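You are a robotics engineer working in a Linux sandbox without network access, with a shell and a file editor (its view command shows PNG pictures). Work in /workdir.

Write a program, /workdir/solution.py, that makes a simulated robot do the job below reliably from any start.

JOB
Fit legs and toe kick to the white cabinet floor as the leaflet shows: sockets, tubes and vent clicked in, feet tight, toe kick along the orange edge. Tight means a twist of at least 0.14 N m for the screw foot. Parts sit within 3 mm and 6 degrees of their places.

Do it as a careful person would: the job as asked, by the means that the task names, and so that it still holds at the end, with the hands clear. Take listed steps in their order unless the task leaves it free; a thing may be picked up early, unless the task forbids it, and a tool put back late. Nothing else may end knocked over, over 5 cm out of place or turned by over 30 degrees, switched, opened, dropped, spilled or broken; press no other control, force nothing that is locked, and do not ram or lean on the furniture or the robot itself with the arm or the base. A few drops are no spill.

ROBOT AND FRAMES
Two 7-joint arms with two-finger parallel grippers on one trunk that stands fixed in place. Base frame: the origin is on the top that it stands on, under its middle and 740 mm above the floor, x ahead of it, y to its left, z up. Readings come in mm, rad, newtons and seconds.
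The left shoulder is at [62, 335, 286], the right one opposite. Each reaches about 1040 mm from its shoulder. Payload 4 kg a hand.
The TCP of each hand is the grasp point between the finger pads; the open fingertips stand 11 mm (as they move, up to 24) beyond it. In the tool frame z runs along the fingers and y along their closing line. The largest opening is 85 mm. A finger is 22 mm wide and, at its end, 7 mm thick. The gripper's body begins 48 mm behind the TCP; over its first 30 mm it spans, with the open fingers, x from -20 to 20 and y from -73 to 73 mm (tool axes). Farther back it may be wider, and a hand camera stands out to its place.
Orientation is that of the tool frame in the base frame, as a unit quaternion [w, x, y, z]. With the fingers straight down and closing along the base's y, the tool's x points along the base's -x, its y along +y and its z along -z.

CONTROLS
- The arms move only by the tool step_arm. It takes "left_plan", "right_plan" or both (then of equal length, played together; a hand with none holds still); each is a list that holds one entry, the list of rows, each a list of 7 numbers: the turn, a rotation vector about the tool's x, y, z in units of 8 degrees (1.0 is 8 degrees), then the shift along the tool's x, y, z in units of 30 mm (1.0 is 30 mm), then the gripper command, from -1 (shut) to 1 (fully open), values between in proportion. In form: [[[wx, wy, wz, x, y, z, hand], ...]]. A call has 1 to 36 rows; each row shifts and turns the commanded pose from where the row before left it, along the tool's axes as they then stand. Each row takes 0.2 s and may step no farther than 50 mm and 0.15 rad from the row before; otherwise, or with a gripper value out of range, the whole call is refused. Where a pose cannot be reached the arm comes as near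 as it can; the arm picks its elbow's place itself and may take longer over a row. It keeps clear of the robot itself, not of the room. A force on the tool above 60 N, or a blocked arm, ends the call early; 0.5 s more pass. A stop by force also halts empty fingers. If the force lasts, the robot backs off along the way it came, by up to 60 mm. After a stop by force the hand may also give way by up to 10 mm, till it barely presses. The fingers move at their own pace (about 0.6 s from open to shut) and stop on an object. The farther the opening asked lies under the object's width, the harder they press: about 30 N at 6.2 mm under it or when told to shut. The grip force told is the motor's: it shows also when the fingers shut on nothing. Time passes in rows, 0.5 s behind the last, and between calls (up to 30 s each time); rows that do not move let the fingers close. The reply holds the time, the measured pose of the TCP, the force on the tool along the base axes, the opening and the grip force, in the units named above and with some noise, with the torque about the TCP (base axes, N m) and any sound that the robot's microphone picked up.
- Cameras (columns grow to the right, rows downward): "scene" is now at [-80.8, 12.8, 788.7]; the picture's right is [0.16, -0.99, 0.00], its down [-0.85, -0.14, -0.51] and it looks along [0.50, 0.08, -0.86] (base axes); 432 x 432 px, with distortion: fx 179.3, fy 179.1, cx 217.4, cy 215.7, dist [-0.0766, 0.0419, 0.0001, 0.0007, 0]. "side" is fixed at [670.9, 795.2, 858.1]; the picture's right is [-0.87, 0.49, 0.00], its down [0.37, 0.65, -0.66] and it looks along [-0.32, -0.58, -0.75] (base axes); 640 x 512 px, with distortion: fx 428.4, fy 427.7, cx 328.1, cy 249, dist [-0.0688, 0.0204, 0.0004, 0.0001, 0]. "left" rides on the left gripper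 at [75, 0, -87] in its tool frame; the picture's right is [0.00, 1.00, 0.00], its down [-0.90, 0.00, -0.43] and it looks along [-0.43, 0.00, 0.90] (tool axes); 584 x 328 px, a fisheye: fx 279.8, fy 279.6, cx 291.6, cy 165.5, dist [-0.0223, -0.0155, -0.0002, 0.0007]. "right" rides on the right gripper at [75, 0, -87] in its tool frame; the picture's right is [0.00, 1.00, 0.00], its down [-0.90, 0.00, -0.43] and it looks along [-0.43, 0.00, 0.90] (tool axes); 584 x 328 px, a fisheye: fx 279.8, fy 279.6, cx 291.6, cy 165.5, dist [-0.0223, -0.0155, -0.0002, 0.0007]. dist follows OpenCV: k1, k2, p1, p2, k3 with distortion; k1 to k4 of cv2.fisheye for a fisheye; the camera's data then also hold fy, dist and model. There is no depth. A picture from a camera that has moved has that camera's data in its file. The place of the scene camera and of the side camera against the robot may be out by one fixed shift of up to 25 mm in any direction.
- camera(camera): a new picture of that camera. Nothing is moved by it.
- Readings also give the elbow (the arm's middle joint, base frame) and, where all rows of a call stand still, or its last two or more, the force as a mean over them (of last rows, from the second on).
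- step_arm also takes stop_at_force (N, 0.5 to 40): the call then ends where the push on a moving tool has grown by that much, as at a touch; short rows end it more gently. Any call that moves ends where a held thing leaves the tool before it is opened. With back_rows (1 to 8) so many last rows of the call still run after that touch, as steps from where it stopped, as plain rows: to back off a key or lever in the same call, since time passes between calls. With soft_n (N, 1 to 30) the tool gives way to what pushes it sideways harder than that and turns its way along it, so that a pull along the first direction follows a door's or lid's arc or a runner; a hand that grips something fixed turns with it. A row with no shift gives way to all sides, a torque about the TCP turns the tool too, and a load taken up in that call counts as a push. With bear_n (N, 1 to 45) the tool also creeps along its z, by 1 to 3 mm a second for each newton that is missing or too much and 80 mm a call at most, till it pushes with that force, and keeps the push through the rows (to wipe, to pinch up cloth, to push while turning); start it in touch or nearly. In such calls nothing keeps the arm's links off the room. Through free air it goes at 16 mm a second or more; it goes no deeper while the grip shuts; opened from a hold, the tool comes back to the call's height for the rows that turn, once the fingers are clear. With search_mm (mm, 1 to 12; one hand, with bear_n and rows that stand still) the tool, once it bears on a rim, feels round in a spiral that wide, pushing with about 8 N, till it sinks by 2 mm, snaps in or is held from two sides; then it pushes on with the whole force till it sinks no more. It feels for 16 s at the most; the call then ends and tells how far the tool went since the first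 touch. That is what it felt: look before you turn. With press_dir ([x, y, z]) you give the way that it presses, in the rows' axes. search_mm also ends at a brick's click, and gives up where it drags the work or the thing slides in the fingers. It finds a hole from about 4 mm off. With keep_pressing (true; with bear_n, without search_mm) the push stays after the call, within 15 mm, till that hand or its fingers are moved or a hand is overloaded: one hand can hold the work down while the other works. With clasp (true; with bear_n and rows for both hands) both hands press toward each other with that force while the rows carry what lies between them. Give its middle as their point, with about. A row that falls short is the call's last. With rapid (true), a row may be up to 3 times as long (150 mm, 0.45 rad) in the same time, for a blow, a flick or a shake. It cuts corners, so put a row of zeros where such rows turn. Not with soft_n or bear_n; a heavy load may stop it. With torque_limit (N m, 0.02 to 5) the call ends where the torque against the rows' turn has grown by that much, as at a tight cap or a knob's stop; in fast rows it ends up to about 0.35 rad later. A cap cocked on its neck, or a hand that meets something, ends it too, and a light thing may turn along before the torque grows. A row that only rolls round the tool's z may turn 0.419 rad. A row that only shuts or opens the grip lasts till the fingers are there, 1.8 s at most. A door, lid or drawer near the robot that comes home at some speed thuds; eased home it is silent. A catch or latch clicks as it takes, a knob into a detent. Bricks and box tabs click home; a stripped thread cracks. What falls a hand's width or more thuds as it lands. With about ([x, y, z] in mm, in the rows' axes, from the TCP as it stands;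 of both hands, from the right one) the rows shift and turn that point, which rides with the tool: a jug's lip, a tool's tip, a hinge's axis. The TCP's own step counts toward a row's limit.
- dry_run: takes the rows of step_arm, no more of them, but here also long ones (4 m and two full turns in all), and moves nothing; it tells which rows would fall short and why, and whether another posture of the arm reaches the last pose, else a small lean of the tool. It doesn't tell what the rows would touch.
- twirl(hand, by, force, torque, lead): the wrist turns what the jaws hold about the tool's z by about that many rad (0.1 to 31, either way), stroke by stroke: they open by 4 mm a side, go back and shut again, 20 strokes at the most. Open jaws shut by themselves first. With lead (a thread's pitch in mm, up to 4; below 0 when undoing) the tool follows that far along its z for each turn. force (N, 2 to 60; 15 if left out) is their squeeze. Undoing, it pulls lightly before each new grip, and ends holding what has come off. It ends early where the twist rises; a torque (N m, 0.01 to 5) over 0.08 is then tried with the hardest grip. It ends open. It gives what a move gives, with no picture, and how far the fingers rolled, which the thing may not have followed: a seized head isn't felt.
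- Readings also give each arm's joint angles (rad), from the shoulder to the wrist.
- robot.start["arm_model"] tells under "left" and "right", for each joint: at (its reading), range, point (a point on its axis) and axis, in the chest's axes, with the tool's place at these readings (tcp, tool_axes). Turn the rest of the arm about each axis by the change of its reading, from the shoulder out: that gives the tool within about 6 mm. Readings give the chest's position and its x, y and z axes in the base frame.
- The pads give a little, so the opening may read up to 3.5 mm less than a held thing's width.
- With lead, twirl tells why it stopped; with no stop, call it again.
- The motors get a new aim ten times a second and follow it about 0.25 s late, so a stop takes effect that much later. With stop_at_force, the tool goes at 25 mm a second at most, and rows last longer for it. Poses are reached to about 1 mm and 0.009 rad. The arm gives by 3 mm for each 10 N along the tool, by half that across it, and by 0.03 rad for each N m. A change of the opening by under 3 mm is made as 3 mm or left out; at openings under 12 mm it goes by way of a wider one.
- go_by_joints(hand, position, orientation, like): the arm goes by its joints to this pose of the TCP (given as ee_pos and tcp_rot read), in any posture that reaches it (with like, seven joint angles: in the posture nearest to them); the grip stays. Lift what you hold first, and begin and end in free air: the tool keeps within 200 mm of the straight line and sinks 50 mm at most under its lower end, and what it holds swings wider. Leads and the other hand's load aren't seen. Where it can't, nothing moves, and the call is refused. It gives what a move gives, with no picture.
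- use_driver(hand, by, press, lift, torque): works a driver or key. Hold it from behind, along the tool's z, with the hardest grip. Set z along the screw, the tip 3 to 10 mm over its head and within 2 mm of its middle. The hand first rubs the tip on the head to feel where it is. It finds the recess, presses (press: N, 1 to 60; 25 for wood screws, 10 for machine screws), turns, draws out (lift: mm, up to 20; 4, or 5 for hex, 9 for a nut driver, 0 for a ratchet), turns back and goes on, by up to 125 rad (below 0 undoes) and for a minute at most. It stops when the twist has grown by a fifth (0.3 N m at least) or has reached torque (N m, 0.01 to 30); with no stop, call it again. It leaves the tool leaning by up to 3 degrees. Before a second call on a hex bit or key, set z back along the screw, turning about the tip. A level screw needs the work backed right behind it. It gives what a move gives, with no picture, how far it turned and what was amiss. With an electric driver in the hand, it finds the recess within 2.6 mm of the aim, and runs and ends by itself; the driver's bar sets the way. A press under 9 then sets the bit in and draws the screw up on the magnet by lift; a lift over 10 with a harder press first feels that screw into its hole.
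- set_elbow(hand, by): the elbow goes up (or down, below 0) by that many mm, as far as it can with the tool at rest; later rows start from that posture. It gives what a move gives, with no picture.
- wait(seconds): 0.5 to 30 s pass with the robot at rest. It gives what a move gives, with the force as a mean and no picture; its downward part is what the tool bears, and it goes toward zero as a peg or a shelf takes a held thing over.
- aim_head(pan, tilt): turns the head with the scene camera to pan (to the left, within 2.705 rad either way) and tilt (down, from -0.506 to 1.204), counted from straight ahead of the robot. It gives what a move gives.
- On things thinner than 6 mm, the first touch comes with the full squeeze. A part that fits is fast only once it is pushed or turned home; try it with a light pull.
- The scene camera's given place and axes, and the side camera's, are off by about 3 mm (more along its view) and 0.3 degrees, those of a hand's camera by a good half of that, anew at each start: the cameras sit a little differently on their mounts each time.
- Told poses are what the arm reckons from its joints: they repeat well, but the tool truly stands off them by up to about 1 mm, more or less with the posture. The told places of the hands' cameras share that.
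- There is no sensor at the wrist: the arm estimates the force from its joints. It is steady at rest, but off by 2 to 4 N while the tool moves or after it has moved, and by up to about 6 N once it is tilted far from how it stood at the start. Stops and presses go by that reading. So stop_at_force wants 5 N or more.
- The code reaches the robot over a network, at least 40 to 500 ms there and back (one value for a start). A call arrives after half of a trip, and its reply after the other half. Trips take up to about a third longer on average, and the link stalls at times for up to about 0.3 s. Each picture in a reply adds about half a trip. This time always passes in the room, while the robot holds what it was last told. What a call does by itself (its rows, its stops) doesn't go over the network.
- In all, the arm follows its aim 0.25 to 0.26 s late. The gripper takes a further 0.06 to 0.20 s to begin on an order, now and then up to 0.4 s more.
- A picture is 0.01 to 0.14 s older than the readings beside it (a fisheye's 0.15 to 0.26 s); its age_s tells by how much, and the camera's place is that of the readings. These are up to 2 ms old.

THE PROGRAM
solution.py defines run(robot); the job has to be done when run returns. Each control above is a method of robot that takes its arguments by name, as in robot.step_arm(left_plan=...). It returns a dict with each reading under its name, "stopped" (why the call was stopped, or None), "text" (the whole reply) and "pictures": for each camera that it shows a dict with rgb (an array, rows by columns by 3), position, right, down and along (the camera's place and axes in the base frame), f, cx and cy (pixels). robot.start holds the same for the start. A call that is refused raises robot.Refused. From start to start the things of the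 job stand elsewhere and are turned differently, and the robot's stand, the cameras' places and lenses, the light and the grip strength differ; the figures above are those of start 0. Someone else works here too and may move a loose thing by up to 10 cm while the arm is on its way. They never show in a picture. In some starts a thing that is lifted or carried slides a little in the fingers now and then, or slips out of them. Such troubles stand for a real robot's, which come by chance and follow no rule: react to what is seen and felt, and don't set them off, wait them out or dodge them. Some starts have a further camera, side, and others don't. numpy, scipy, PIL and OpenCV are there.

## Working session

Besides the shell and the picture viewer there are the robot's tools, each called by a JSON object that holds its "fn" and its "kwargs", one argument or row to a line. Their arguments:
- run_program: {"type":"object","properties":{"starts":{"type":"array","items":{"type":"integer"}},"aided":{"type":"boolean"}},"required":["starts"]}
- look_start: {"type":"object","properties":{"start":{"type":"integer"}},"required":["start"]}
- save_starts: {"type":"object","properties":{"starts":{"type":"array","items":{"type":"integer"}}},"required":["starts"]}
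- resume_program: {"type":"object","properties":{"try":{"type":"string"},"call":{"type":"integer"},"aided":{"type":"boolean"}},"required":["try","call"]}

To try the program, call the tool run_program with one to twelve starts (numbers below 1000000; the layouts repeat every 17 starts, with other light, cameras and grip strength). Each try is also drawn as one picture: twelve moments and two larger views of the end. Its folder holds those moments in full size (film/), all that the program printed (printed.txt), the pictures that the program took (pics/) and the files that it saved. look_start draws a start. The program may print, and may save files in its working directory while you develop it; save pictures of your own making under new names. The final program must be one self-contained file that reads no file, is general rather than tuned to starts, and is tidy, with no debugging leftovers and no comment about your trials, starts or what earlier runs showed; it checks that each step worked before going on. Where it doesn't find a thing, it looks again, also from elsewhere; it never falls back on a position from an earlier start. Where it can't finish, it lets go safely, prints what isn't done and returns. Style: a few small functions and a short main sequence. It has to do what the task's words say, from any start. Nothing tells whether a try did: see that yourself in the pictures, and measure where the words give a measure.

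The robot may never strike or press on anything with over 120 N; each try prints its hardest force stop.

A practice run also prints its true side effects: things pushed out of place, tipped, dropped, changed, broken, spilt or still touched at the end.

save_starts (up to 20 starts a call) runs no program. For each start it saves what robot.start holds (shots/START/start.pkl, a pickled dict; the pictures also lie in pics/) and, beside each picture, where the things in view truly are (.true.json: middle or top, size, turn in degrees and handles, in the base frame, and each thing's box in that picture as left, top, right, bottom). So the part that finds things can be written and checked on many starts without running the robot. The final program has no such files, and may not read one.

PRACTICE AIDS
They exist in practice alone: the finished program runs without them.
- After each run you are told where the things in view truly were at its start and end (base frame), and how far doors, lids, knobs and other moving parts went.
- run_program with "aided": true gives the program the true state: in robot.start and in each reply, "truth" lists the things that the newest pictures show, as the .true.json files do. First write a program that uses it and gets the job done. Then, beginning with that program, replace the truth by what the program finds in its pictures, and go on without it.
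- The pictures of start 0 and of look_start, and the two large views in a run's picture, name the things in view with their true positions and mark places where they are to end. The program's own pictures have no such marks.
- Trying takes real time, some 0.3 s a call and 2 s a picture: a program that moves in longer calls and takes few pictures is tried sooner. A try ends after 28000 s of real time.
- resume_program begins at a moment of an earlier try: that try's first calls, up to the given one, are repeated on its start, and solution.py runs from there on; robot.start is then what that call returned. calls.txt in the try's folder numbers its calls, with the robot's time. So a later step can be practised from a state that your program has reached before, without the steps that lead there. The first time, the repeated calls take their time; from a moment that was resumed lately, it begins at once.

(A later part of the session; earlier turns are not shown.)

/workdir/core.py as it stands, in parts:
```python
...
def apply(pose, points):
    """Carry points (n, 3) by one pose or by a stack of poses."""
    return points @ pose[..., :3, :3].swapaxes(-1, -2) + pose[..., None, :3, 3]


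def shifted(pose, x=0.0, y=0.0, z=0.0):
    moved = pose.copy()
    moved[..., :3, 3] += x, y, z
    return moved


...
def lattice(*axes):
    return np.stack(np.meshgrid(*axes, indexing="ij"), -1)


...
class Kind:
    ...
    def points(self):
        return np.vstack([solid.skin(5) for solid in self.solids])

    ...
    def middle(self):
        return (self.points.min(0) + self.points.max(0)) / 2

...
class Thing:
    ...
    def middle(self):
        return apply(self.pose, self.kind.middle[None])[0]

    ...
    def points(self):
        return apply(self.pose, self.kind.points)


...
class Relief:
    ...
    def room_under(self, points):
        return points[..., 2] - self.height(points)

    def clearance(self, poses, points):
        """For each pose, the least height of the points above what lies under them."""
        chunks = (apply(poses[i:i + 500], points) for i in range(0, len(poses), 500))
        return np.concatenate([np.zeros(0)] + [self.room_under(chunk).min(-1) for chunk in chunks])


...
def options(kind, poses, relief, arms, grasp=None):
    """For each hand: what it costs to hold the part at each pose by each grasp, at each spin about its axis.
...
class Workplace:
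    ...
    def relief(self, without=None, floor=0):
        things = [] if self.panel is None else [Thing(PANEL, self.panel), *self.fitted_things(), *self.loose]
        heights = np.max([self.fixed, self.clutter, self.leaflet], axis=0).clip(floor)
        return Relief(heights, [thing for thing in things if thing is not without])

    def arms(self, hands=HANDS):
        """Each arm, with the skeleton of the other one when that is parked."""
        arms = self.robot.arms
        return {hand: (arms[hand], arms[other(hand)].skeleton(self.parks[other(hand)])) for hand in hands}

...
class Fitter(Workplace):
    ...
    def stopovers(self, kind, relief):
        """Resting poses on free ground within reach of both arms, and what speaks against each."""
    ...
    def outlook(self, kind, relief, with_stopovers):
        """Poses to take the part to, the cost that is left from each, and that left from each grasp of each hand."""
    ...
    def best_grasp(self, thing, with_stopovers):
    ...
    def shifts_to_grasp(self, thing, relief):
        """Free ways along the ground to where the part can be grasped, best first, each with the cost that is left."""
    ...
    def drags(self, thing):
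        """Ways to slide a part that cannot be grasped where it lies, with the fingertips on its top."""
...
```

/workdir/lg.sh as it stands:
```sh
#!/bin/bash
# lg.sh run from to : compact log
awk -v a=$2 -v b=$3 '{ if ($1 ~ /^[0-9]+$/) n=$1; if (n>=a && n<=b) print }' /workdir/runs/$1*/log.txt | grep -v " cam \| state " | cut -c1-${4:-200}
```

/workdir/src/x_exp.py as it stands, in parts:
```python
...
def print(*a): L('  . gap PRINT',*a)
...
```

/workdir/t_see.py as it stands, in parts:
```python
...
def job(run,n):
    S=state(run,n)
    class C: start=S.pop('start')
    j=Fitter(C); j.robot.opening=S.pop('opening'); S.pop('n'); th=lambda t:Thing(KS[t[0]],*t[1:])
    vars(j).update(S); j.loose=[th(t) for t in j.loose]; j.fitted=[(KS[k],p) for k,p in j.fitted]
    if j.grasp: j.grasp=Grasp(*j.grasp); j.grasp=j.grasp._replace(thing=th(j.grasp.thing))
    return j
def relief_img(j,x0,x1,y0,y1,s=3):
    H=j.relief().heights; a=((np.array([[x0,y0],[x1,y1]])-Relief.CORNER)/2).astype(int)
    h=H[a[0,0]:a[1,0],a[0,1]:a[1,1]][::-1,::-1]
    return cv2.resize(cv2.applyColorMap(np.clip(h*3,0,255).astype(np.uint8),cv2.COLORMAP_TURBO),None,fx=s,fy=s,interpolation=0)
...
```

```bash
cd /workdir; head -60 runs/025_start74/log.txt | cut -c1-260 | grep -v " cam " | head -50; ./lg.sh 025_start74 755 810 250
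```

```text
1 1 step l (375.6,-20.1,350.0) F(0,1,-1) w85.1  
2 2 step r (502.4,-500.9,350.7) F(2,-0,-0) w85.1  
3 6 go_b r (180.1,-603.9,339.5) F(0,0,-1) w85.1 dq(0.2,-0.0,0.2,0.0,0.0,-0.0,-0.0)  
4 9 go_b l (577.5,183.0,356.0) F(2,2,1) w85.1  
7 14 go_b l (344.6,169.6,355.9) F(-0,1,0) w85.1  
10 18 go_b l (104.3,170.3,356.0) F(1,1,-1) w85.1  
13 28 go_b l (74.8,509.7,356.6) F(0,-0,0) w85.1 dq(0.2,-0.0,0.1,0.0,0.0,-0.0,-0.0)  
16 34 go_b l (315.4,509.5,356.0) F(0,0,0) w85.1  
19 38 go_b l (555.4,509.7,355.6) F(-0,-0,1) w85.1  
22 42 go_b l (180.0,603.4,340.3) F(1,0,-1) w85.1 dq(0.3,-0.0,0.3,0.0,0.0,0.0,-0.0)  
23 44 go_b r (104.1,-509.7,356.3) F(-1,1,0) w85.1  
26 49 go_b r (345.0,-509.8,356.1) F(-3,-0,-0) w85.1  
29 53 go_b r (577.9,-496.8,355.5) F(-2,0,-2) w85.1  
32 60 go_b r (554.6,-170.0,355.7) F(1,0,1) w85.1  
35 64 go_b r (314.7,-170.1,356.5) F(1,-0,1) w85.1  
38 70 go_b r (75.3,-169.9,355.9) F(-1,0,-1) w85.1  
  . find cabinet floor 1.21(325,21,10) 0.80(320,46,10) 0.75(325,-5,10) 
  . find toe kick 0.90(475,-266,10) 0.58(475,-240,10) 0.55(476,-289,10) 0.35(464,-207,10) 
  . find socket 1.43(275,269,10) 1.40(174,444,10) 1.36(324,364,10) 1.36(243,356,10) 0.77(44,-411,10) 0.70(442,-496,10) 0.68(477,-416,10) 
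  . find clip 1.13(442,492,10) 1.03(457,306,10) 0.51(417,521,10) 0.50(469,519,10) 0.36(584,-204,10) [4s]
  . find tube 1.35(426,-490,0) 1.35(56,-406,0) 1.29(134,-77,0) 1.29(126,-227,0) 0.58(483,-401,0) 0.49(497,-153,0) 0.41(78,-416,10) [7s]
  . find foot 1.15(569,-223,10) 1.08(375,-404,10) 1.03(674,-208,10) 0.97(302,-320,10) 0.43(179,446,10) 0.41(276,267,10) 0.33(323,369,10) 
  . find vent 1.47(477,153,0) 0.88(477,189,0) 0.85(478,128,0) 0.52(723,-359,10) 0.50(723,-297,10) 0.49(127,-78,0) 0.49(721,-329,10) [7s]
  . take_stock vent(478,154,10); sock(275,270,19); sock(175,445,19); sock(324,365,19); sock(243,357,19); tube(427,-490,16); tube(56,-406,16); tube(135,-78,16); tube(126,-227,16); foot(570,-224,22); clip(442,493,14); foot(375,-405,22); foot(674,-208,22); clip(4
41 92 go_b r (156.1,-239.7,341.0) F(1,1,-1) w85.1  
42 104 go_b r (325.4,21.6,130.4) F(-1,0,1) w85.1  
45 116 go_b r (325.5,22.0,130.1) F(0,0,1) w85.1  
48 121 go_b r (441.7,-374.9,244.7) F(1,-0,-1) w85.1  
49 125 go_b r (179.1,-603.7,340.3) F(1,1,0) w85.1 dq(0.2,-0.0,0.2,0.0,0.0,0.0,-0.0)  
50 128 go_b l (424.5,383.7,241.7) F(0,0,0) w85.1  
51 131 go_b l (324.9,21.9,129.6) F(1,2,-0) w85.1  
54 143 go_b l (325.6,21.8,130.1) F(-0,1,-1) w85.1  
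  . calibrate 8 (323.8,21.3,0.0)(0.0,0.0,0.1) L(-0.3,-0.8,3.8)(-0.4,0.2,-0.3) R(-1.7,0.6,3.9)(-0.1,0.2,-0.2) 
  . state 56
  . choose 0.4 left socket(324.1,364.9,18.5) yaw0.0 up1.00 T(1.1,0.9,-0.5) y-86.0 t0 fit=True w42 toolz(-0.26,0.00,-0.97) hold(4,0,45) 
57 149 step l (325.5,21.9,130.0) F(-0,0,-1) w52.5  
58 153 go_b l (328.3,364.8,115.1) F(1,1,-1) w52.5  
  . fit_resting 0.67 d(-1.4,-0.4,0.0) socket(322.7,364.5,18.5) yaw0.0 up1.00 T(-0.3,0.5,-0.5) y-86.0 t0 
61 158 step l (326.7,365.7,44.6) F(-1,2,0) w52.5 stop=12 
62 160 step l (326.8,364.8,45.3) F(0,2,3) w41.9  
63 163 step l (326.1,364.3,114.3) F(0,0,-1) w41.9  
  . fit_held 0.63 d(0.2,-1.2,-0.0)(-0.0,-0.3,-0.0) socket(322.0,365.6,87.3) yaw0.2 up1.00 T(-1.0,0.6,0.3) y-86.0 t0 
755 2246 step r (230.6,36.9,74.1) F(-1,-0,-1) w22.4  
756 2248 step r (230.3,37.6,141.2) F(-1,2,-1) w22.4  
  . gap after toe kick(230.5,37.6,65.7) yaw-4.9 up1.00 T(0.5,2.6,-0.3) y-95.0 t0
759 2252 go_b r (242.1,45.7,225.8) F(-0,1,-2) w22.4  
  . fit_resting 0.46 d(-0.0,-0.8,-0.0) cabinet floor(328.2,28.6,9.0) yaw-4.5 up1.00 T(0.2,0.6,0.0) y-95.0 t0 
  . fit_resting 0.46 d(-0.0,-0.8,-0.0) cabinet floor(328.2,28.6,9.0) yaw-4.5 up1.00 T(0.2,0.6,0.0) y-95.0 t0 
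  . measure_board gap measured (-99.6,-0.2,21.7)  clip(-69.2,125.4,32.0) y0 t0  clip(-69.3,-125.5,32.0) y0 t0 board(-98.2,-1.6,66.0) y0 t0 [5s]
  !! TROUBLE no way to grasp a vent
  . gap PRINT Trying again: no way to grasp a vent.
762 2257 go_b r (242.5,44.4,225.5) F(1,0,-2) w22.4  
  . fit_resting 0.49 d(0.4,0.1,-0.0) cabinet floor(328.5,28.7,9.0) yaw-4.5 up1.00 T(0.5,0.7,0.0) y-95.0 t0 
  . fit_resting 0.49 d(0.4,0.1,-0.0) cabinet floor(328.5,28.7,9.0) yaw-4.5 up1.00 T(0.5,0.7,0.0) y-95.0 t0 
  . measure_board gap measured (-100.0,-0.4,21.7)  clip(-69.2,125.4,32.0) y0 t0  clip(-69.3,-125.5,32.0) y0 t0 board(-98.2,-1.6,66.0) y0 t0 [5s]
765 2265 go_b r (415.0,-349.1,284.7) F(-2,2,-2) w22.4  
766 2269 go_b r (179.9,-603.9,339.2) F(0,1,0) w22.4 dq(0.3,-0.0,0.3,0.0,0.0,0.0,-0.0)  
767 2274 go_b l (515.0,229.6,356.0) F(1,-0,1) w84.8 dq(-0.5,0.0,-0.5,-0.0,0.0,0.0,-0.0)  
770 2280 go_b l (275.7,230.2,356.2) F(2,-0,-0) w84.8  
773 2286 go_b l (4.1,230.3,364.2) F(2,1,1) w84.8  
776 2292 go_b l (231.8,291.9,361.7) F(0,1,0) w84.8  
777 2298 go_b l (64.7,570.5,356.0) F(1,2,1) w84.8 dq(0.3,-0.0,0.3,0.0,0.0,-0.0,0.0)  
780 2302 go_b l (304.8,569.5,356.3) F(1,2,1) w84.8  
783 2306 go_b l (538.1,557.3,355.4) F(1,2,-1) w84.8  
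786 2311 go_b l (179.4,603.8,339.5) F(2,1,-0) w84.8  
787 2314 go_b r (64.2,-450.1,355.9) F(-1,1,0) w22.4  
790 2318 go_b r (305.2,-449.7,355.7) F(-2,-1,-0) w22.4  
793 2322 go_b r (537.3,-437.1,355.3) F(-2,-1,-0) w22.4  
796 2328 go_b r (515.4,-110.1,356.0) F(1,0,-0) w22.4  
799 2333 go_b r (274.9,-110.4,355.6) F(1,0,0) w22.4  
802 2338 go_b r (55.3,-149.4,331.8) F(1,1,-0) w22.4  
803 2340 go_b r (36.2,-114.9,355.4) F(1,-1,0) w22.4  
  . find vent 1.53(477,157,0) 0.80(400,-334,0) 0.74(512,-304,0) 0.71(515,-340,0) 0.64(449,-265,10) 0.64(448,-286,10) 0.52(398,-205,10) [3s]
  . take_stock vent(478,157,10) [4s]
  !! TROUBLE no way to grasp a vent
  . gap PRINT Trying again: no way to grasp a vent.
806 2348 go_b r (175.6,-205.7,317.4) F(-0,2,-0) w22.4  
807 2351 go_b r (208.7,34.7,234.1) F(0,0,0) w22.4  
  . fit_resting 0.40 d(0.2,0.1,0.0) cabinet floor(328.7,28.8,9.0) yaw-4.5 up1.00 T(0.7,0.8,0.0) y-95.0 t0 
  . fit_resting 0.40 d(0.2,0.1,0.0) cabinet floor(328.7,28.8,9.0) yaw-4.5 up1.00 T(0.7,0.8,0.0) y-95.0 t0 
  . measure_board gap measured (-99.4,-0.0,21.7)  clip(-69.2,125.4,32.0) y0 t0  clip(-69.3,-125.5,32.0) y0 t0 board(-98.2,-1.6,66.0) y0 t0 [9s]
810 2358 go_b r (407.5,-336.6,285.6) F(-2,2,-2) w22.4  
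```

```bash
cd /workdir; cat > t_74.py <<'E'
from t_see import *
j=job('025_start74',761)
print([(t.kind.name,t.middle.round(),t.drags) for t in j.loose])
im=relief_img(j,150,700,-200,420,3)
cv2.imwrite('v/a.png',im)
t=j.loose[0] if j.loose else None
rel=j.relief(t)
s=j.shifts_to_grasp(t,rel); print(len(s),s[:6])
print(list(j.drags(t)))
for ws in (False,True): print(j.best_grasp(t,ws).cost)
E
ls runs/025_start74/state_7*; python3 t_74.py; ls runs/025_start74/film | head -20
```

```text
runs/025_start74/state_705.pk
runs/025_start74/state_717.pk
runs/025_start74/state_737.pk
runs/025_start74/state_749.pk
runs/025_start74/state_76.pk
runs/025_start74/state_761.pk
runs/025_start74/state_764.pk
[('vent', array([478., 154.,  10.]), 0)]
0 []
[]
inf
inf
00_0s.png
01_92s.png
02_218s.png
03_447s.png
04_886s.png
05_1220s.png
06_2004s.png
07_2746s.png
08_3569s.png
09_4177s.png
10_4875s.png
11_5517s.png
```

View /workdir/v/a.png

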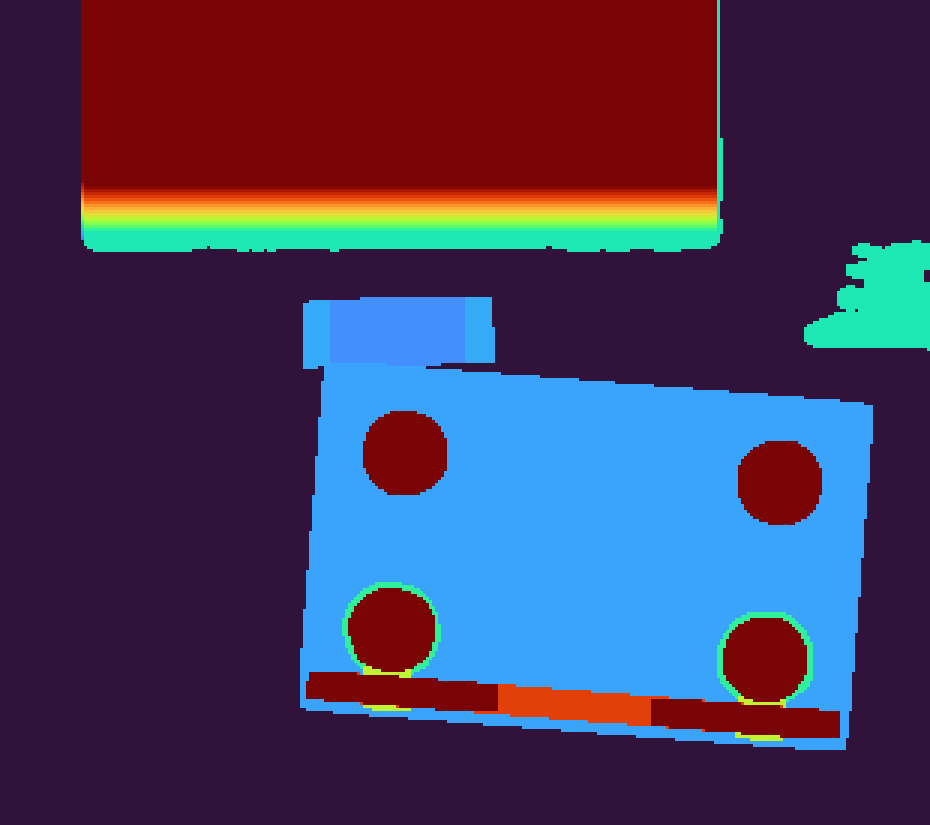

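View /workdir/runs/025_start74/film/07_2746s.png

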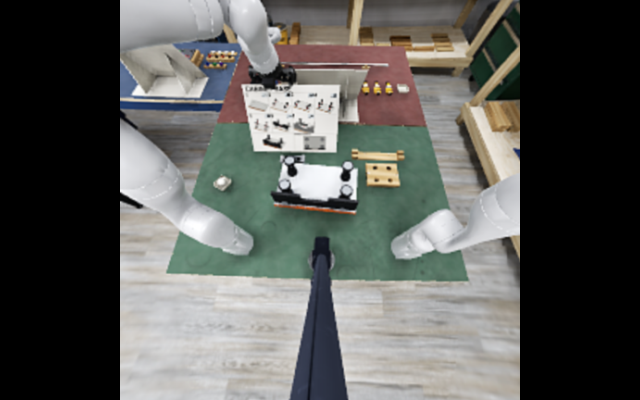

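```bash
cd /workdir; cat >> t_74.py <<'E'
kind=t.kind
shifts=lattice(*2 * [np.arange(-150.0, 151, 10)]).reshape(-1, 2)
core = kind.middle + (kind.points[::5] - kind.middle) * (1 - 6 / np.ptp(kind.points, axis=0))
print('init',(rel.room_under(apply(t.pose,core))<=0).sum(),len(core))
for share in np.linspace(0.1, 1, 10):
    shifts = shifts[rel.clearance(np.array([shifted(t.pose, *share * way) for way in shifts]), core) > 0]; print(share,len(shifts))
print(shifts)
E
python3 t_74.py; grep -n "vent" runs/025_start37/printed.txt | head; ./lg.sh 025_start37 553 612 220
```

```text
[('vent', array([478., 154.,  10.]), 0)]
0 []
[]
inf
inf
init 0 165
0.1 589
0.2 532
0.30000000000000004 434
0.4 323
0.5 257
0.6 216
0.7000000000000001 190
0.8 159
0.9 147
1.0 127
[[ -10. -150.]
 [ -10. -140.]
 [ -10. -130.]
 [   0. -150.]
 [   0. -140.]
 [   0. -130.]
 [   0. -120.]
 [   0. -110.]
 [   0. -100.]
 [   0.  -90.]
 [   0.  -80.]
 [   0.  -70.]
 [   0.  -60.]
 [   0.  -50.]
 [   0.  -40.]
 [   0.  -30.]
 [   0.  -20.]
 [   0.  -10.]
 [   0.    0.]
 [   0.   10.]
 [   0.   20.]
 [   0.   30.]
 [   0.   40.]
 [   0.   50.]
 [   0.   60.]
 [   0.   70.]
 [   0.   80.]
 [   0.   90.]
 [   0.  100.]
 [   0.  110.]
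 [   0.  120.]
 [   0.  130.]
 [   0.  140.]
 [   0.  150.]
 [  10. -150.]
 [  10. -140.]
 [  10. -130.]
 [  10. -120.]
 [  10. -110.]
 [  10. -100.]
 [  10.  -90.]
 [  10.  -80.]
 [  10.  -70.]
 [  10.  -60.]
 [  10.  -50.]
 [  10.  -40.]
 [  10.  -30.]
 [  10.  -20.]
 [  10.  -10.]
 [  10.    0.]
 [  10.   10.]
 [  10.   20.]
 [  10.   30.]
 [  10.   40.]
 [  10.   50.]
 [  10.   60.]
 [  10.   70.]
 [  10.   80.]
 [  10.   90.]
 [  10.  100.]
 [  10.  110.]
 [  10.  120.]
 [  10.  130.]
 [  10.  140.]
 [  10.  150.]
 [  20. -150.]
 [  20. -140.]
 [  20. -130.]
 [  20. -120.]
 [  20. -110.]
 [  20. -100.]
 [  20.  -90.]
 [  20.  -80.]
 [  20.  -70.]
 [  20.  -60.]
 [  20.  -50.]
 [  20.  -40.]
 [  20.  -30.]
 [  20.  -20.]
 [  20.  -10.]
 [  20.    0.]
 [  20.   10.]
 [  20.   20.]
 [  20.   30.]
 [  20.   40.]
 [  20.   50.]
 [  20.   60.]
 [  20.   70.]
 [  20.   80.]
 [  20.   90.]
 [  20.  100.]
 [  20.  110.]
 [  20.  120.]
 [  20.  130.]
 [  20.  140.]
 [  20.  150.]
 [  30. -150.]
 [  30. -140.]
 [  30. -130.]
 [  30. -120.]
 [  30. -110.]
 [  30. -100.]
 [  30.  -90.]
 [  30.  -80.]
 [  30.  -70.]
 [  30.  -60.]
 [  30.  -50.]
 [  30.  -40.]
 [  30.  -30.]
 [  30.  -20.]
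 [  30.  -10.]
 [  30.    0.]
 [  30.   10.]
 [  30.   20.]
 [  30.   30.]
 [  30.   40.]
 [  30.   50.]
 [  30.   60.]
 [  30.   70.]
 [  30.   80.]
 [  30.   90.]
 [  30.  100.]
 [  30.  110.]
 [  30.  120.]
 [  30.  130.]
 [  30.  140.]
 [  30.  150.]]
  . gap INJECT lift vent
554 1766 step l (241.0,-186.4,203.6) F(1,1,2) w12.0  
555 1767 step l (241.1,-186.1,203.2) F(0,1,3) w25.9  
556 1769 step l (241.1,-186.1,203.2) F(0,1,3) w0.0  
  !! TROUBLE the vent has slipped out
  . gap PRINT Trying again: the vent has slipped out.
557 1772 go_b l (496.1,266.0,265.2) F(1,0,3) w0.0  
558 1776 go_b l (179.7,604.4,339.9) F(-0,-0,3) w0.0 dq(0.3,-0.0,0.3,0.0,0.0,0.0,-0.0)  
559 1777 step r (180.1,-603.4,340.0) F(-0,0,1) w84.7  
560 1783 go_b r (226.3,-189.5,231.5) F(0,0,2) w84.7  
563 1796 go_b r (248.3,-202.2,231.3) F(-1,-1,2) w84.7  
566 1804 go_b r (248.1,-176.3,231.2) F(-1,0,1) w84.7  
  . find vent 0.52(213,-202,0) 0.30(215,-185,0) 
  . ranked gap INSPECT 0.32(252,-191,96,u0.99) 0.28(215,-197,9,u0.00) vent(252.6,-191.6,97.0) yaw1.1 up0.99 
  !! TROUBLE the toe kick cannot be looked at
  . choose 0.5 left vent(252.6,-191.6,97.0) yaw1.1 up0.99 fit=True w12 toolz(-0.16,-0.04,-0.99) hold(0,0,37) 
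569 1819 go_b r (179.8,-603.4,339.7) F(-1,0,1) w84.7 dq(0.2,-0.0,0.2,0.0,-0.0,-0.0,0.0)  
570 1820 step l (179.9,604.3,339.7) F(-0,-0,2) w22.1  
571 1824 go_b l (499.2,311.5,288.0) F(1,2,3) w22.1  
572 1828 go_b l (268.5,-190.1,184.2) F(0,-1,3) w22.1  
  . fit_resting 0.33 d(-1.5,1.4,-0.0) vent(251.1,-190.2,97.0) yaw1.2 up0.99 
575 1834 step l (253.1,-190.1,114.8) F(0,0,4) w22.1 stop=12 
576 1836 step l (252.4,-189.8,114.1) F(-1,-0,2) w0.0  
577 1838 step l (252.4,-189.8,114.3) F(-1,-0,2) w22.1  
578 1840 step l (263.5,-189.3,183.4) F(2,1,3) w22.1  
  . gap after toe kick(241.1,-189.4,65.7) yaw1.6 up1.00 T(1.1,0.6,-0.3) y-89.0 t0
  !! TROUBLE the fingers did not get hold of the vent
  . gap PRINT Trying again: the fingers did not get hold of the vent.
581 1846 go_b l (250.0,-182.5,225.5) F(3,-1,1) w22.1  
  . fit_resting 0.50 d(-0.2,0.1,0.0) cabinet floor(338.8,-185.8,9.0) yaw1.5 up1.00 T(1.8,-0.8,0.0) y-89.0 t0 
  . fit_resting 0.50 d(-0.2,0.1,0.0) cabinet floor(338.8,-185.8,9.0) yaw1.5 up1.00 T(1.8,-0.8,0.0) y-89.0 t0 
  . measure_board gap measured (-98.2,-2.6,21.7)  clip(-67.2,-124.8,32.0) y0 t0  clip(-67.8,124.2,32.0) y0 t0 board(-97.1,-3.3,66.0) y0 t0 [5s]
  . choose 0.5 left vent(251.1,-190.2,97.0) yaw1.2 up0.99 fit=True w12 toolz(-0.16,-0.04,-0.99) hold(0,0,37) 
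584 1850 step l (250.1,-182.6,225.6) F(3,-1,1) w22.1  
585 1858 go_b l (265.2,-189.8,183.4) F(-1,-1,3) w22.1  
  . fit_resting 0.36 d(-0.8,0.2,0.0) vent(250.3,-190.0,97.0) yaw1.3 up0.99 
588 1865 go_b l (265.7,-250.0,225.6) F(0,-2,4) w22.1  
591 1869 go_b l (265.5,-130.5,226.1) F(0,-2,3) w22.1  
  . find vent 0.65(236,-10,10) 0.57(201,-235,0) 0.57(302,-33,10) 0.57(301,-351,0) 0.55(236,-11,-10) 0.52(313,-346,10) 0.51(170,-220,0) 
594 1877 go_b l (467.8,318.2,300.3) F(2,-0,3) w22.1  
595 1880 go_b l (179.2,604.0,339.5) F(1,2,4) w22.1 dq(0.2,-0.0,0.2,0.0,-0.0,-0.0,0.0)  
596 1882 step r (180.3,-603.3,340.1) F(-0,-0,1) w84.7  
597 1886 go_b r (400.4,-344.1,256.9) F(-0,0,2) w84.7  
598 1889 go_b r (223.2,-3.5,171.7) F(-3,-1,2) w84.7  
599 1891 go_b r (222.9,-4.3,120.9) F(-0,0,2) w84.7  
602 1902 go_b r (244.3,-22.6,231.4) F(-2,0,3) w84.7  
603 1904 go_b r (243.9,-23.0,121.7) F(0,-0,2) w84.7  
606 1908 go_b r (244.2,-22.6,232.0) F(1,-0,2) w84.7  
607 1915 go_b r (257.5,26.9,110.8) F(1,1,-1) w84.7  
  . find vent 0.43(247,-12,10) 0.33(247,-12,-10) 0.26(270,-6,0) 0.15(214,-12,0) 
  . ranked gap INSPECT 0.08(220,-16,60,u0.00) 0.04(247,-12,36,u1.00) vent(220.5,-16.3,60.5) yaw142.1 up0.00 
610 1929 step r (257.5,26.9,111.1) F(2,1,-1) w84.7  
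611 1931 go_b r (258.1,27.3,221.5) F(-1,0,-0) w84.7  
612 1934 go_b r (161.0,-187.4,327.3) F(1,-0,1) w84.7  
```

View /workdir/runs/025_start37/film.png

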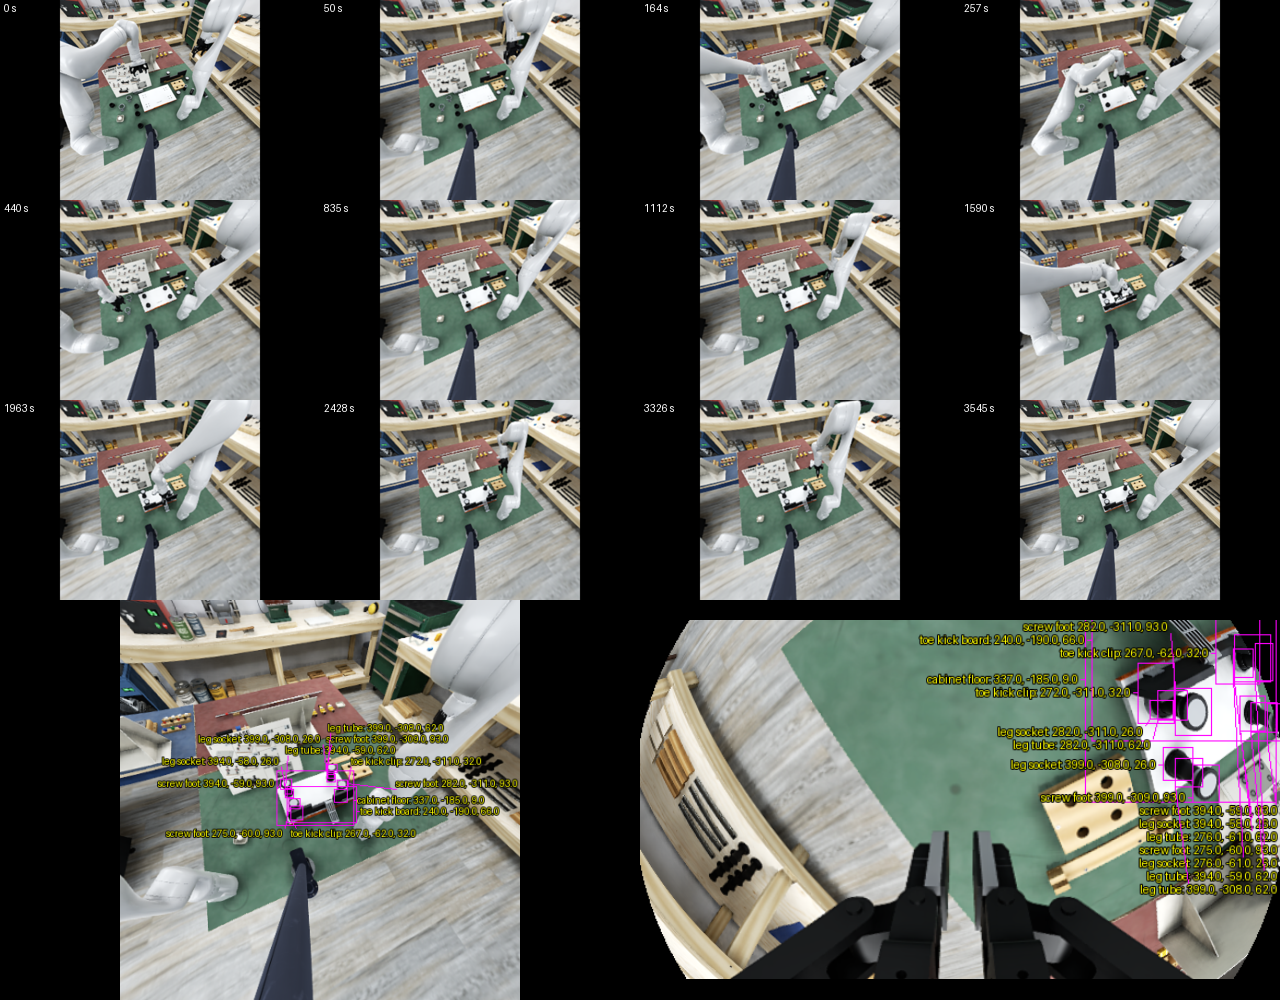

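```bash
cd /workdir; grep -h "choose.*vent" runs/02[2-4]*/log.txt | cut -c1-170 | awk '!s[$0]++' | grep -n DRAG | head -20; grep -H "choose.*vent" runs/02*_start{23,40,57}/log.txt | cut -c1-200
cat > t_74.py <<'E'
from t_see import *
j=job('025_start74',761)
t=j.loose[0]; rel=j.relief(t); kind=t.kind
onward=j.outlook(kind,rel,True)[2]
print({h:np.isfinite(o).sum() for h,o in onward.items()})
stops,_=j.stopovers(kind,rel); print(len(stops),{tuple(s[:3,3].round()) for s in stops})
for sh in [(0,0),(20,0),(20,-150),(10,-150),(0,150),(10,150),(-10,150),(-30,150),(-60,150),(-100,200)]:
    f=options(kind,[shifted(t.pose,*sh)],rel,j.arms())
    print(sh,{h:(round(x.costs.min(),1),round((x.costs.min(2)+onward[h]).min(),1)) for h,x in f.items()})
E
python3 t_74.py
```

```text
23:  . choose 8.0 right vent(473.9,1.2,9.5) yaw-0.8 up0.00 fit=DRAG[-10. 110.] w0 toolz(-0.34,-0.00,-0.94) hold(-32,0,27) [5s]
24:  . choose 8.7 left vent(468.7,221.8,9.5) yaw9.0 up0.00 fit=DRAG[10. 50.] w0 toolz(0.00,0.00,-1.00) hold(-33,0,19) [7s]
{'left': np.int64(40), 'right': np.int64(40)}
0 set()
(0, 0) {'left': (np.float64(inf), np.float64(inf)), 'right': (np.float64(inf), np.float64(inf))}
(20, 0) {'left': (np.float64(inf), np.float64(inf)), 'right': (np.float64(inf), np.float64(inf))}
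(20, -150) {'left': (np.float64(inf), np.float64(inf)), 'right': (np.float64(inf), np.float64(inf))}
(10, -150) {'left': (np.float64(0.6), np.float64(inf)), 'right': (np.float64(0.6), np.float64(inf))}
(0, 150) {'left': (np.float64(0.0), np.float64(inf)), 'right': (np.float64(0.7), np.float64(inf))}
(10, 150) {'left': (np.float64(0.6), np.float64(inf)), 'right': (np.float64(inf), np.float64(inf))}
(-10, 150) {'left': (np.float64(0.0), np.float64(inf)), 'right': (np.float64(0.1), np.float64(inf))}
(-30, 150) {'left': (np.float64(0.0), np.float64(inf)), 'right': (np.float64(0.1), np.float64(inf))}
(-60, 150) {'left': (np.float64(0.0), np.float64(inf)), 'right': (np.float64(0.0), np.float64(inf))}
(-100, 200) {'left': (np.float64(0.1), np.float64(inf)), 'right': (np.float64(0.1), np.float64(inf))}
```

```bash
cd /workdir; grep -h " twir " runs/025_start35/log.txt runs/025_start36/log.txt | cut -c1-330; ls runs/025_start35/pics | tail -5; python3 - <<'E'
import json,glob
fs=sorted(glob.glob('/workdir/runs/025_start35/pics/*.true.json'))
print(len(fs))
E
grep -h "gap after foot" runs/025_start35/log.txt runs/025_start36/log.txt runs/023*/log.txt | cut -c1-120
```

```text
369 916 twir l (310.2,36.8,123.6) F(-0,-1,1) w74.5 by=24 forc=20 torq=0.22 lead=3.0 finge:16.406 strok:6
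370 942 twir l (310.7,37.3,123.0) F(-0,-1,1) w74.5 by=24 forc=20 torq=0.22 lead=3.0 stopp:the twist at the wrist rose to the torque asked for finge:2.094 strok:3
391 1041 twir l (190.9,47.9,123.7) F(-1,-1,2) w73.1 by=24 forc=20 torq=0.22 lead=3.0 finge:14.137 strok:6
392 1080 twir l (190.8,47.6,122.5) F(0,-1,2) w73.1 by=24 forc=20 torq=0.22 lead=3.0 stopp:the twist at the wrist rose to the torque asked for finge:4.276 strok:4
412 1186 twir l (331.1,286.2,123.7) F(-1,-1,1) w73.1 by=24 forc=20 torq=0.22 lead=3.0 finge:16.057 strok:6
413 1212 twir l (330.6,286.2,122.3) F(-1,-0,1) w74.1 by=24 forc=20 torq=0.22 lead=3.0 stopp:the twist at the wrist rose to the torque asked for finge:2.356 strok:3
457 1359 twir r (213.7,295.6,124.9) F(1,1,0) w72.8 by=24 forc=20 torq=0.22 lead=3.0 finge:14.137 strok:6
458 1398 twir r (211.9,294.7,124.1) F(0,0,-0) w73.1 by=24 forc=20 torq=0.22 lead=3.0 stopp:the twist at the wrist rose to the torque asked for finge:4.276 strok:4
573 1636 twir l (284.0,-134.0,124.0) F(1,0,2) w73.9 by=24 forc=20 torq=0.22 lead=3.0 finge:17.628 strok:6
574 1674 twir l (283.8,-134.8,122.8) F(1,-0,1) w73.9 by=24 forc=20 torq=0.22 lead=3.0 stopp:the twist at the wrist rose to the torque asked for finge:3.648 strok:4
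596 1785 twir l (402.3,-125.7,123.7) F(-0,2,0) w73.9 by=24 forc=20 torq=0.22 lead=3.0 finge:15.882 strok:6
597 1812 twir l (400.8,-125.9,123.5) F(0,0,1) w73.9 by=24 forc=20 torq=0.22 lead=3.0 stopp:the twist at the wrist rose to the torque asked for finge:2.496 strok:3
619 1927 twir r (384.8,123.0,123.9) F(-0,-0,-0) w73.3 by=24 forc=20 torq=0.22 lead=3.0 finge:16.057 strok:6
620 1954 twir r (384.6,123.0,124.1) F(2,-2,2) w73.6 by=24 forc=20 torq=0.22 lead=3.0 stopp:the twist at the wrist rose to the torque asked for finge:2.496 strok:3
664 2116 twir r (265.9,113.7,123.6) F(-0,-2,-1) w72.8 by=24 forc=20 torq=0.22 lead=3.0 finge:17.279 strok:6
665 2141 twir r (266.2,114.5,123.7) F(1,-1,-1) w73.3 by=24 forc=20 torq=0.22 lead=3.0 stopp:the twist at the wrist rose to the torque asked for finge:1.239 strok:3
845_right.png
853_right.json
853_right.png
857_right.json
857_right.png
0
  . gap after foot(308.8,36.6,93.0) yaw-4.7 up1.00 T(-0.2,-0.4,-0.0) y-31.0 t0
  . gap after foot(189.5,46.2,93.0) yaw-5.1 up1.00 T(-2.5,-1.8,-1.0) y143.0 t1
  . gap after foot(329.9,284.7,93.0) yaw-5.2 up1.00 T(-1.1,-1.3,-0.0) y-34.0 t1
  . gap after foot(329.9,284.7,93.0) yaw-5.2 up1.00 T(-1.1,-1.3,-0.0) y-34.0 t1
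  . gap after foot(211.3,295.4,93.0) yaw-4.8 up1.00 T(-0.7,0.4,-0.0) y-32.0 t1
  . gap after foot(284.1,-136.3,93.0) yaw4.4 up1.00 T(0.1,-1.3,-0.0) y110.0 t0
  . gap after foot(401.2,-127.2,93.0) yaw4.3 up1.00 T(-0.8,-1.2,-0.0) y-154.0 t0
  . gap after foot(383.5,123.0,93.0) yaw4.2 up1.00 T(-0.5,-1.0,-0.0) y68.0 t0
  . gap after foot(383.5,123.0,93.0) yaw4.2 up1.00 T(-0.5,-1.0,-0.0) y68.0 t0
  . gap after foot(266.0,114.4,93.0) yaw4.1 up1.00 T(-0.0,0.4,-0.0) y81.0 t0
  . gap after foot(383.0,-103.4,93.0) yaw0.0 up1.00 T(0.0,0.6,0.0) y37.0 t0
  . gap after foot(383.8,146.4,93.0) yaw-0.1 up1.00 T(0.8,0.4,0.0) y-9.0 t0
  . gap after foot(264.5,-103.8,93.0) yaw0.0 up1.00 T(2.5,-1.8,0.0) y-47.0 t1
  . gap after foot(266.0,149.0,93.0) yaw-1.4 up1.00 T(1.0,1.0,0.0) y0.0 t1
  . gap after foot(383.8,56.2,93.0) yaw3.4 up1.00 T(-1.2,0.2,0.0) y-177.0 t1
  . gap after foot(391.5,-194.4,93.0) yaw1.6 up1.00 T(0.5,-0.4,0.0) y-86.0 t1
  . gap after foot(266.2,51.8,93.0) yaw1.6 up1.00 T(-0.8,-0.2,0.0) y-69.0 t0
  . gap after foot(266.2,51.8,93.0) yaw1.6 up1.00 T(-0.8,-0.2,0.0) y-69.0 t0
  . gap after foot(273.1,-197.7,93.0) yaw1.6 up1.00 T(1.1,-0.7,0.0) y-50.0 t0
  . gap after foot(260.5,18.7,93.0) yaw2.2 up1.00 T(1.5,-2.3,0.0) y82.0 t0
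  . gap after foot(376.6,22.6,93.0) yaw1.6 up1.00 T(0.6,-1.4,0.0) y-78.0 t0
  . gap after foot(369.9,273.4,93.0) yaw1.7 up1.00 T(-0.1,-1.6,0.0) y-24.0 t1
  . gap after foot(369.9,273.4,93.0) yaw1.7 up1.00 T(-0.1,-1.6,0.0) y-24.0 t1
  . gap after foot(252.1,272.3,93.0) yaw1.0 up1.00 T(-0.9,0.3,0.0) y173.0 t0
  . gap after foot(386.0,-4.1,93.0) yaw0.8 up1.00 T(3.0,-0.1,-0.0) y-92.0 t1
  . gap after foot(263.5,-3.2,93.0) yaw-0.5 up1.00 T(-1.5,-0.2,-0.0) y83.0 t0
  . gap after foot(384.4,245.9,93.0) yaw-0.6 up1.00 T(-2.6,-1.1,-0.0) y-27.0 t1
  . gap after foot(266.4,248.6,93.0) yaw-1.0 up1.00 T(-1.6,0.6,-0.0) y-22.0 t0
```

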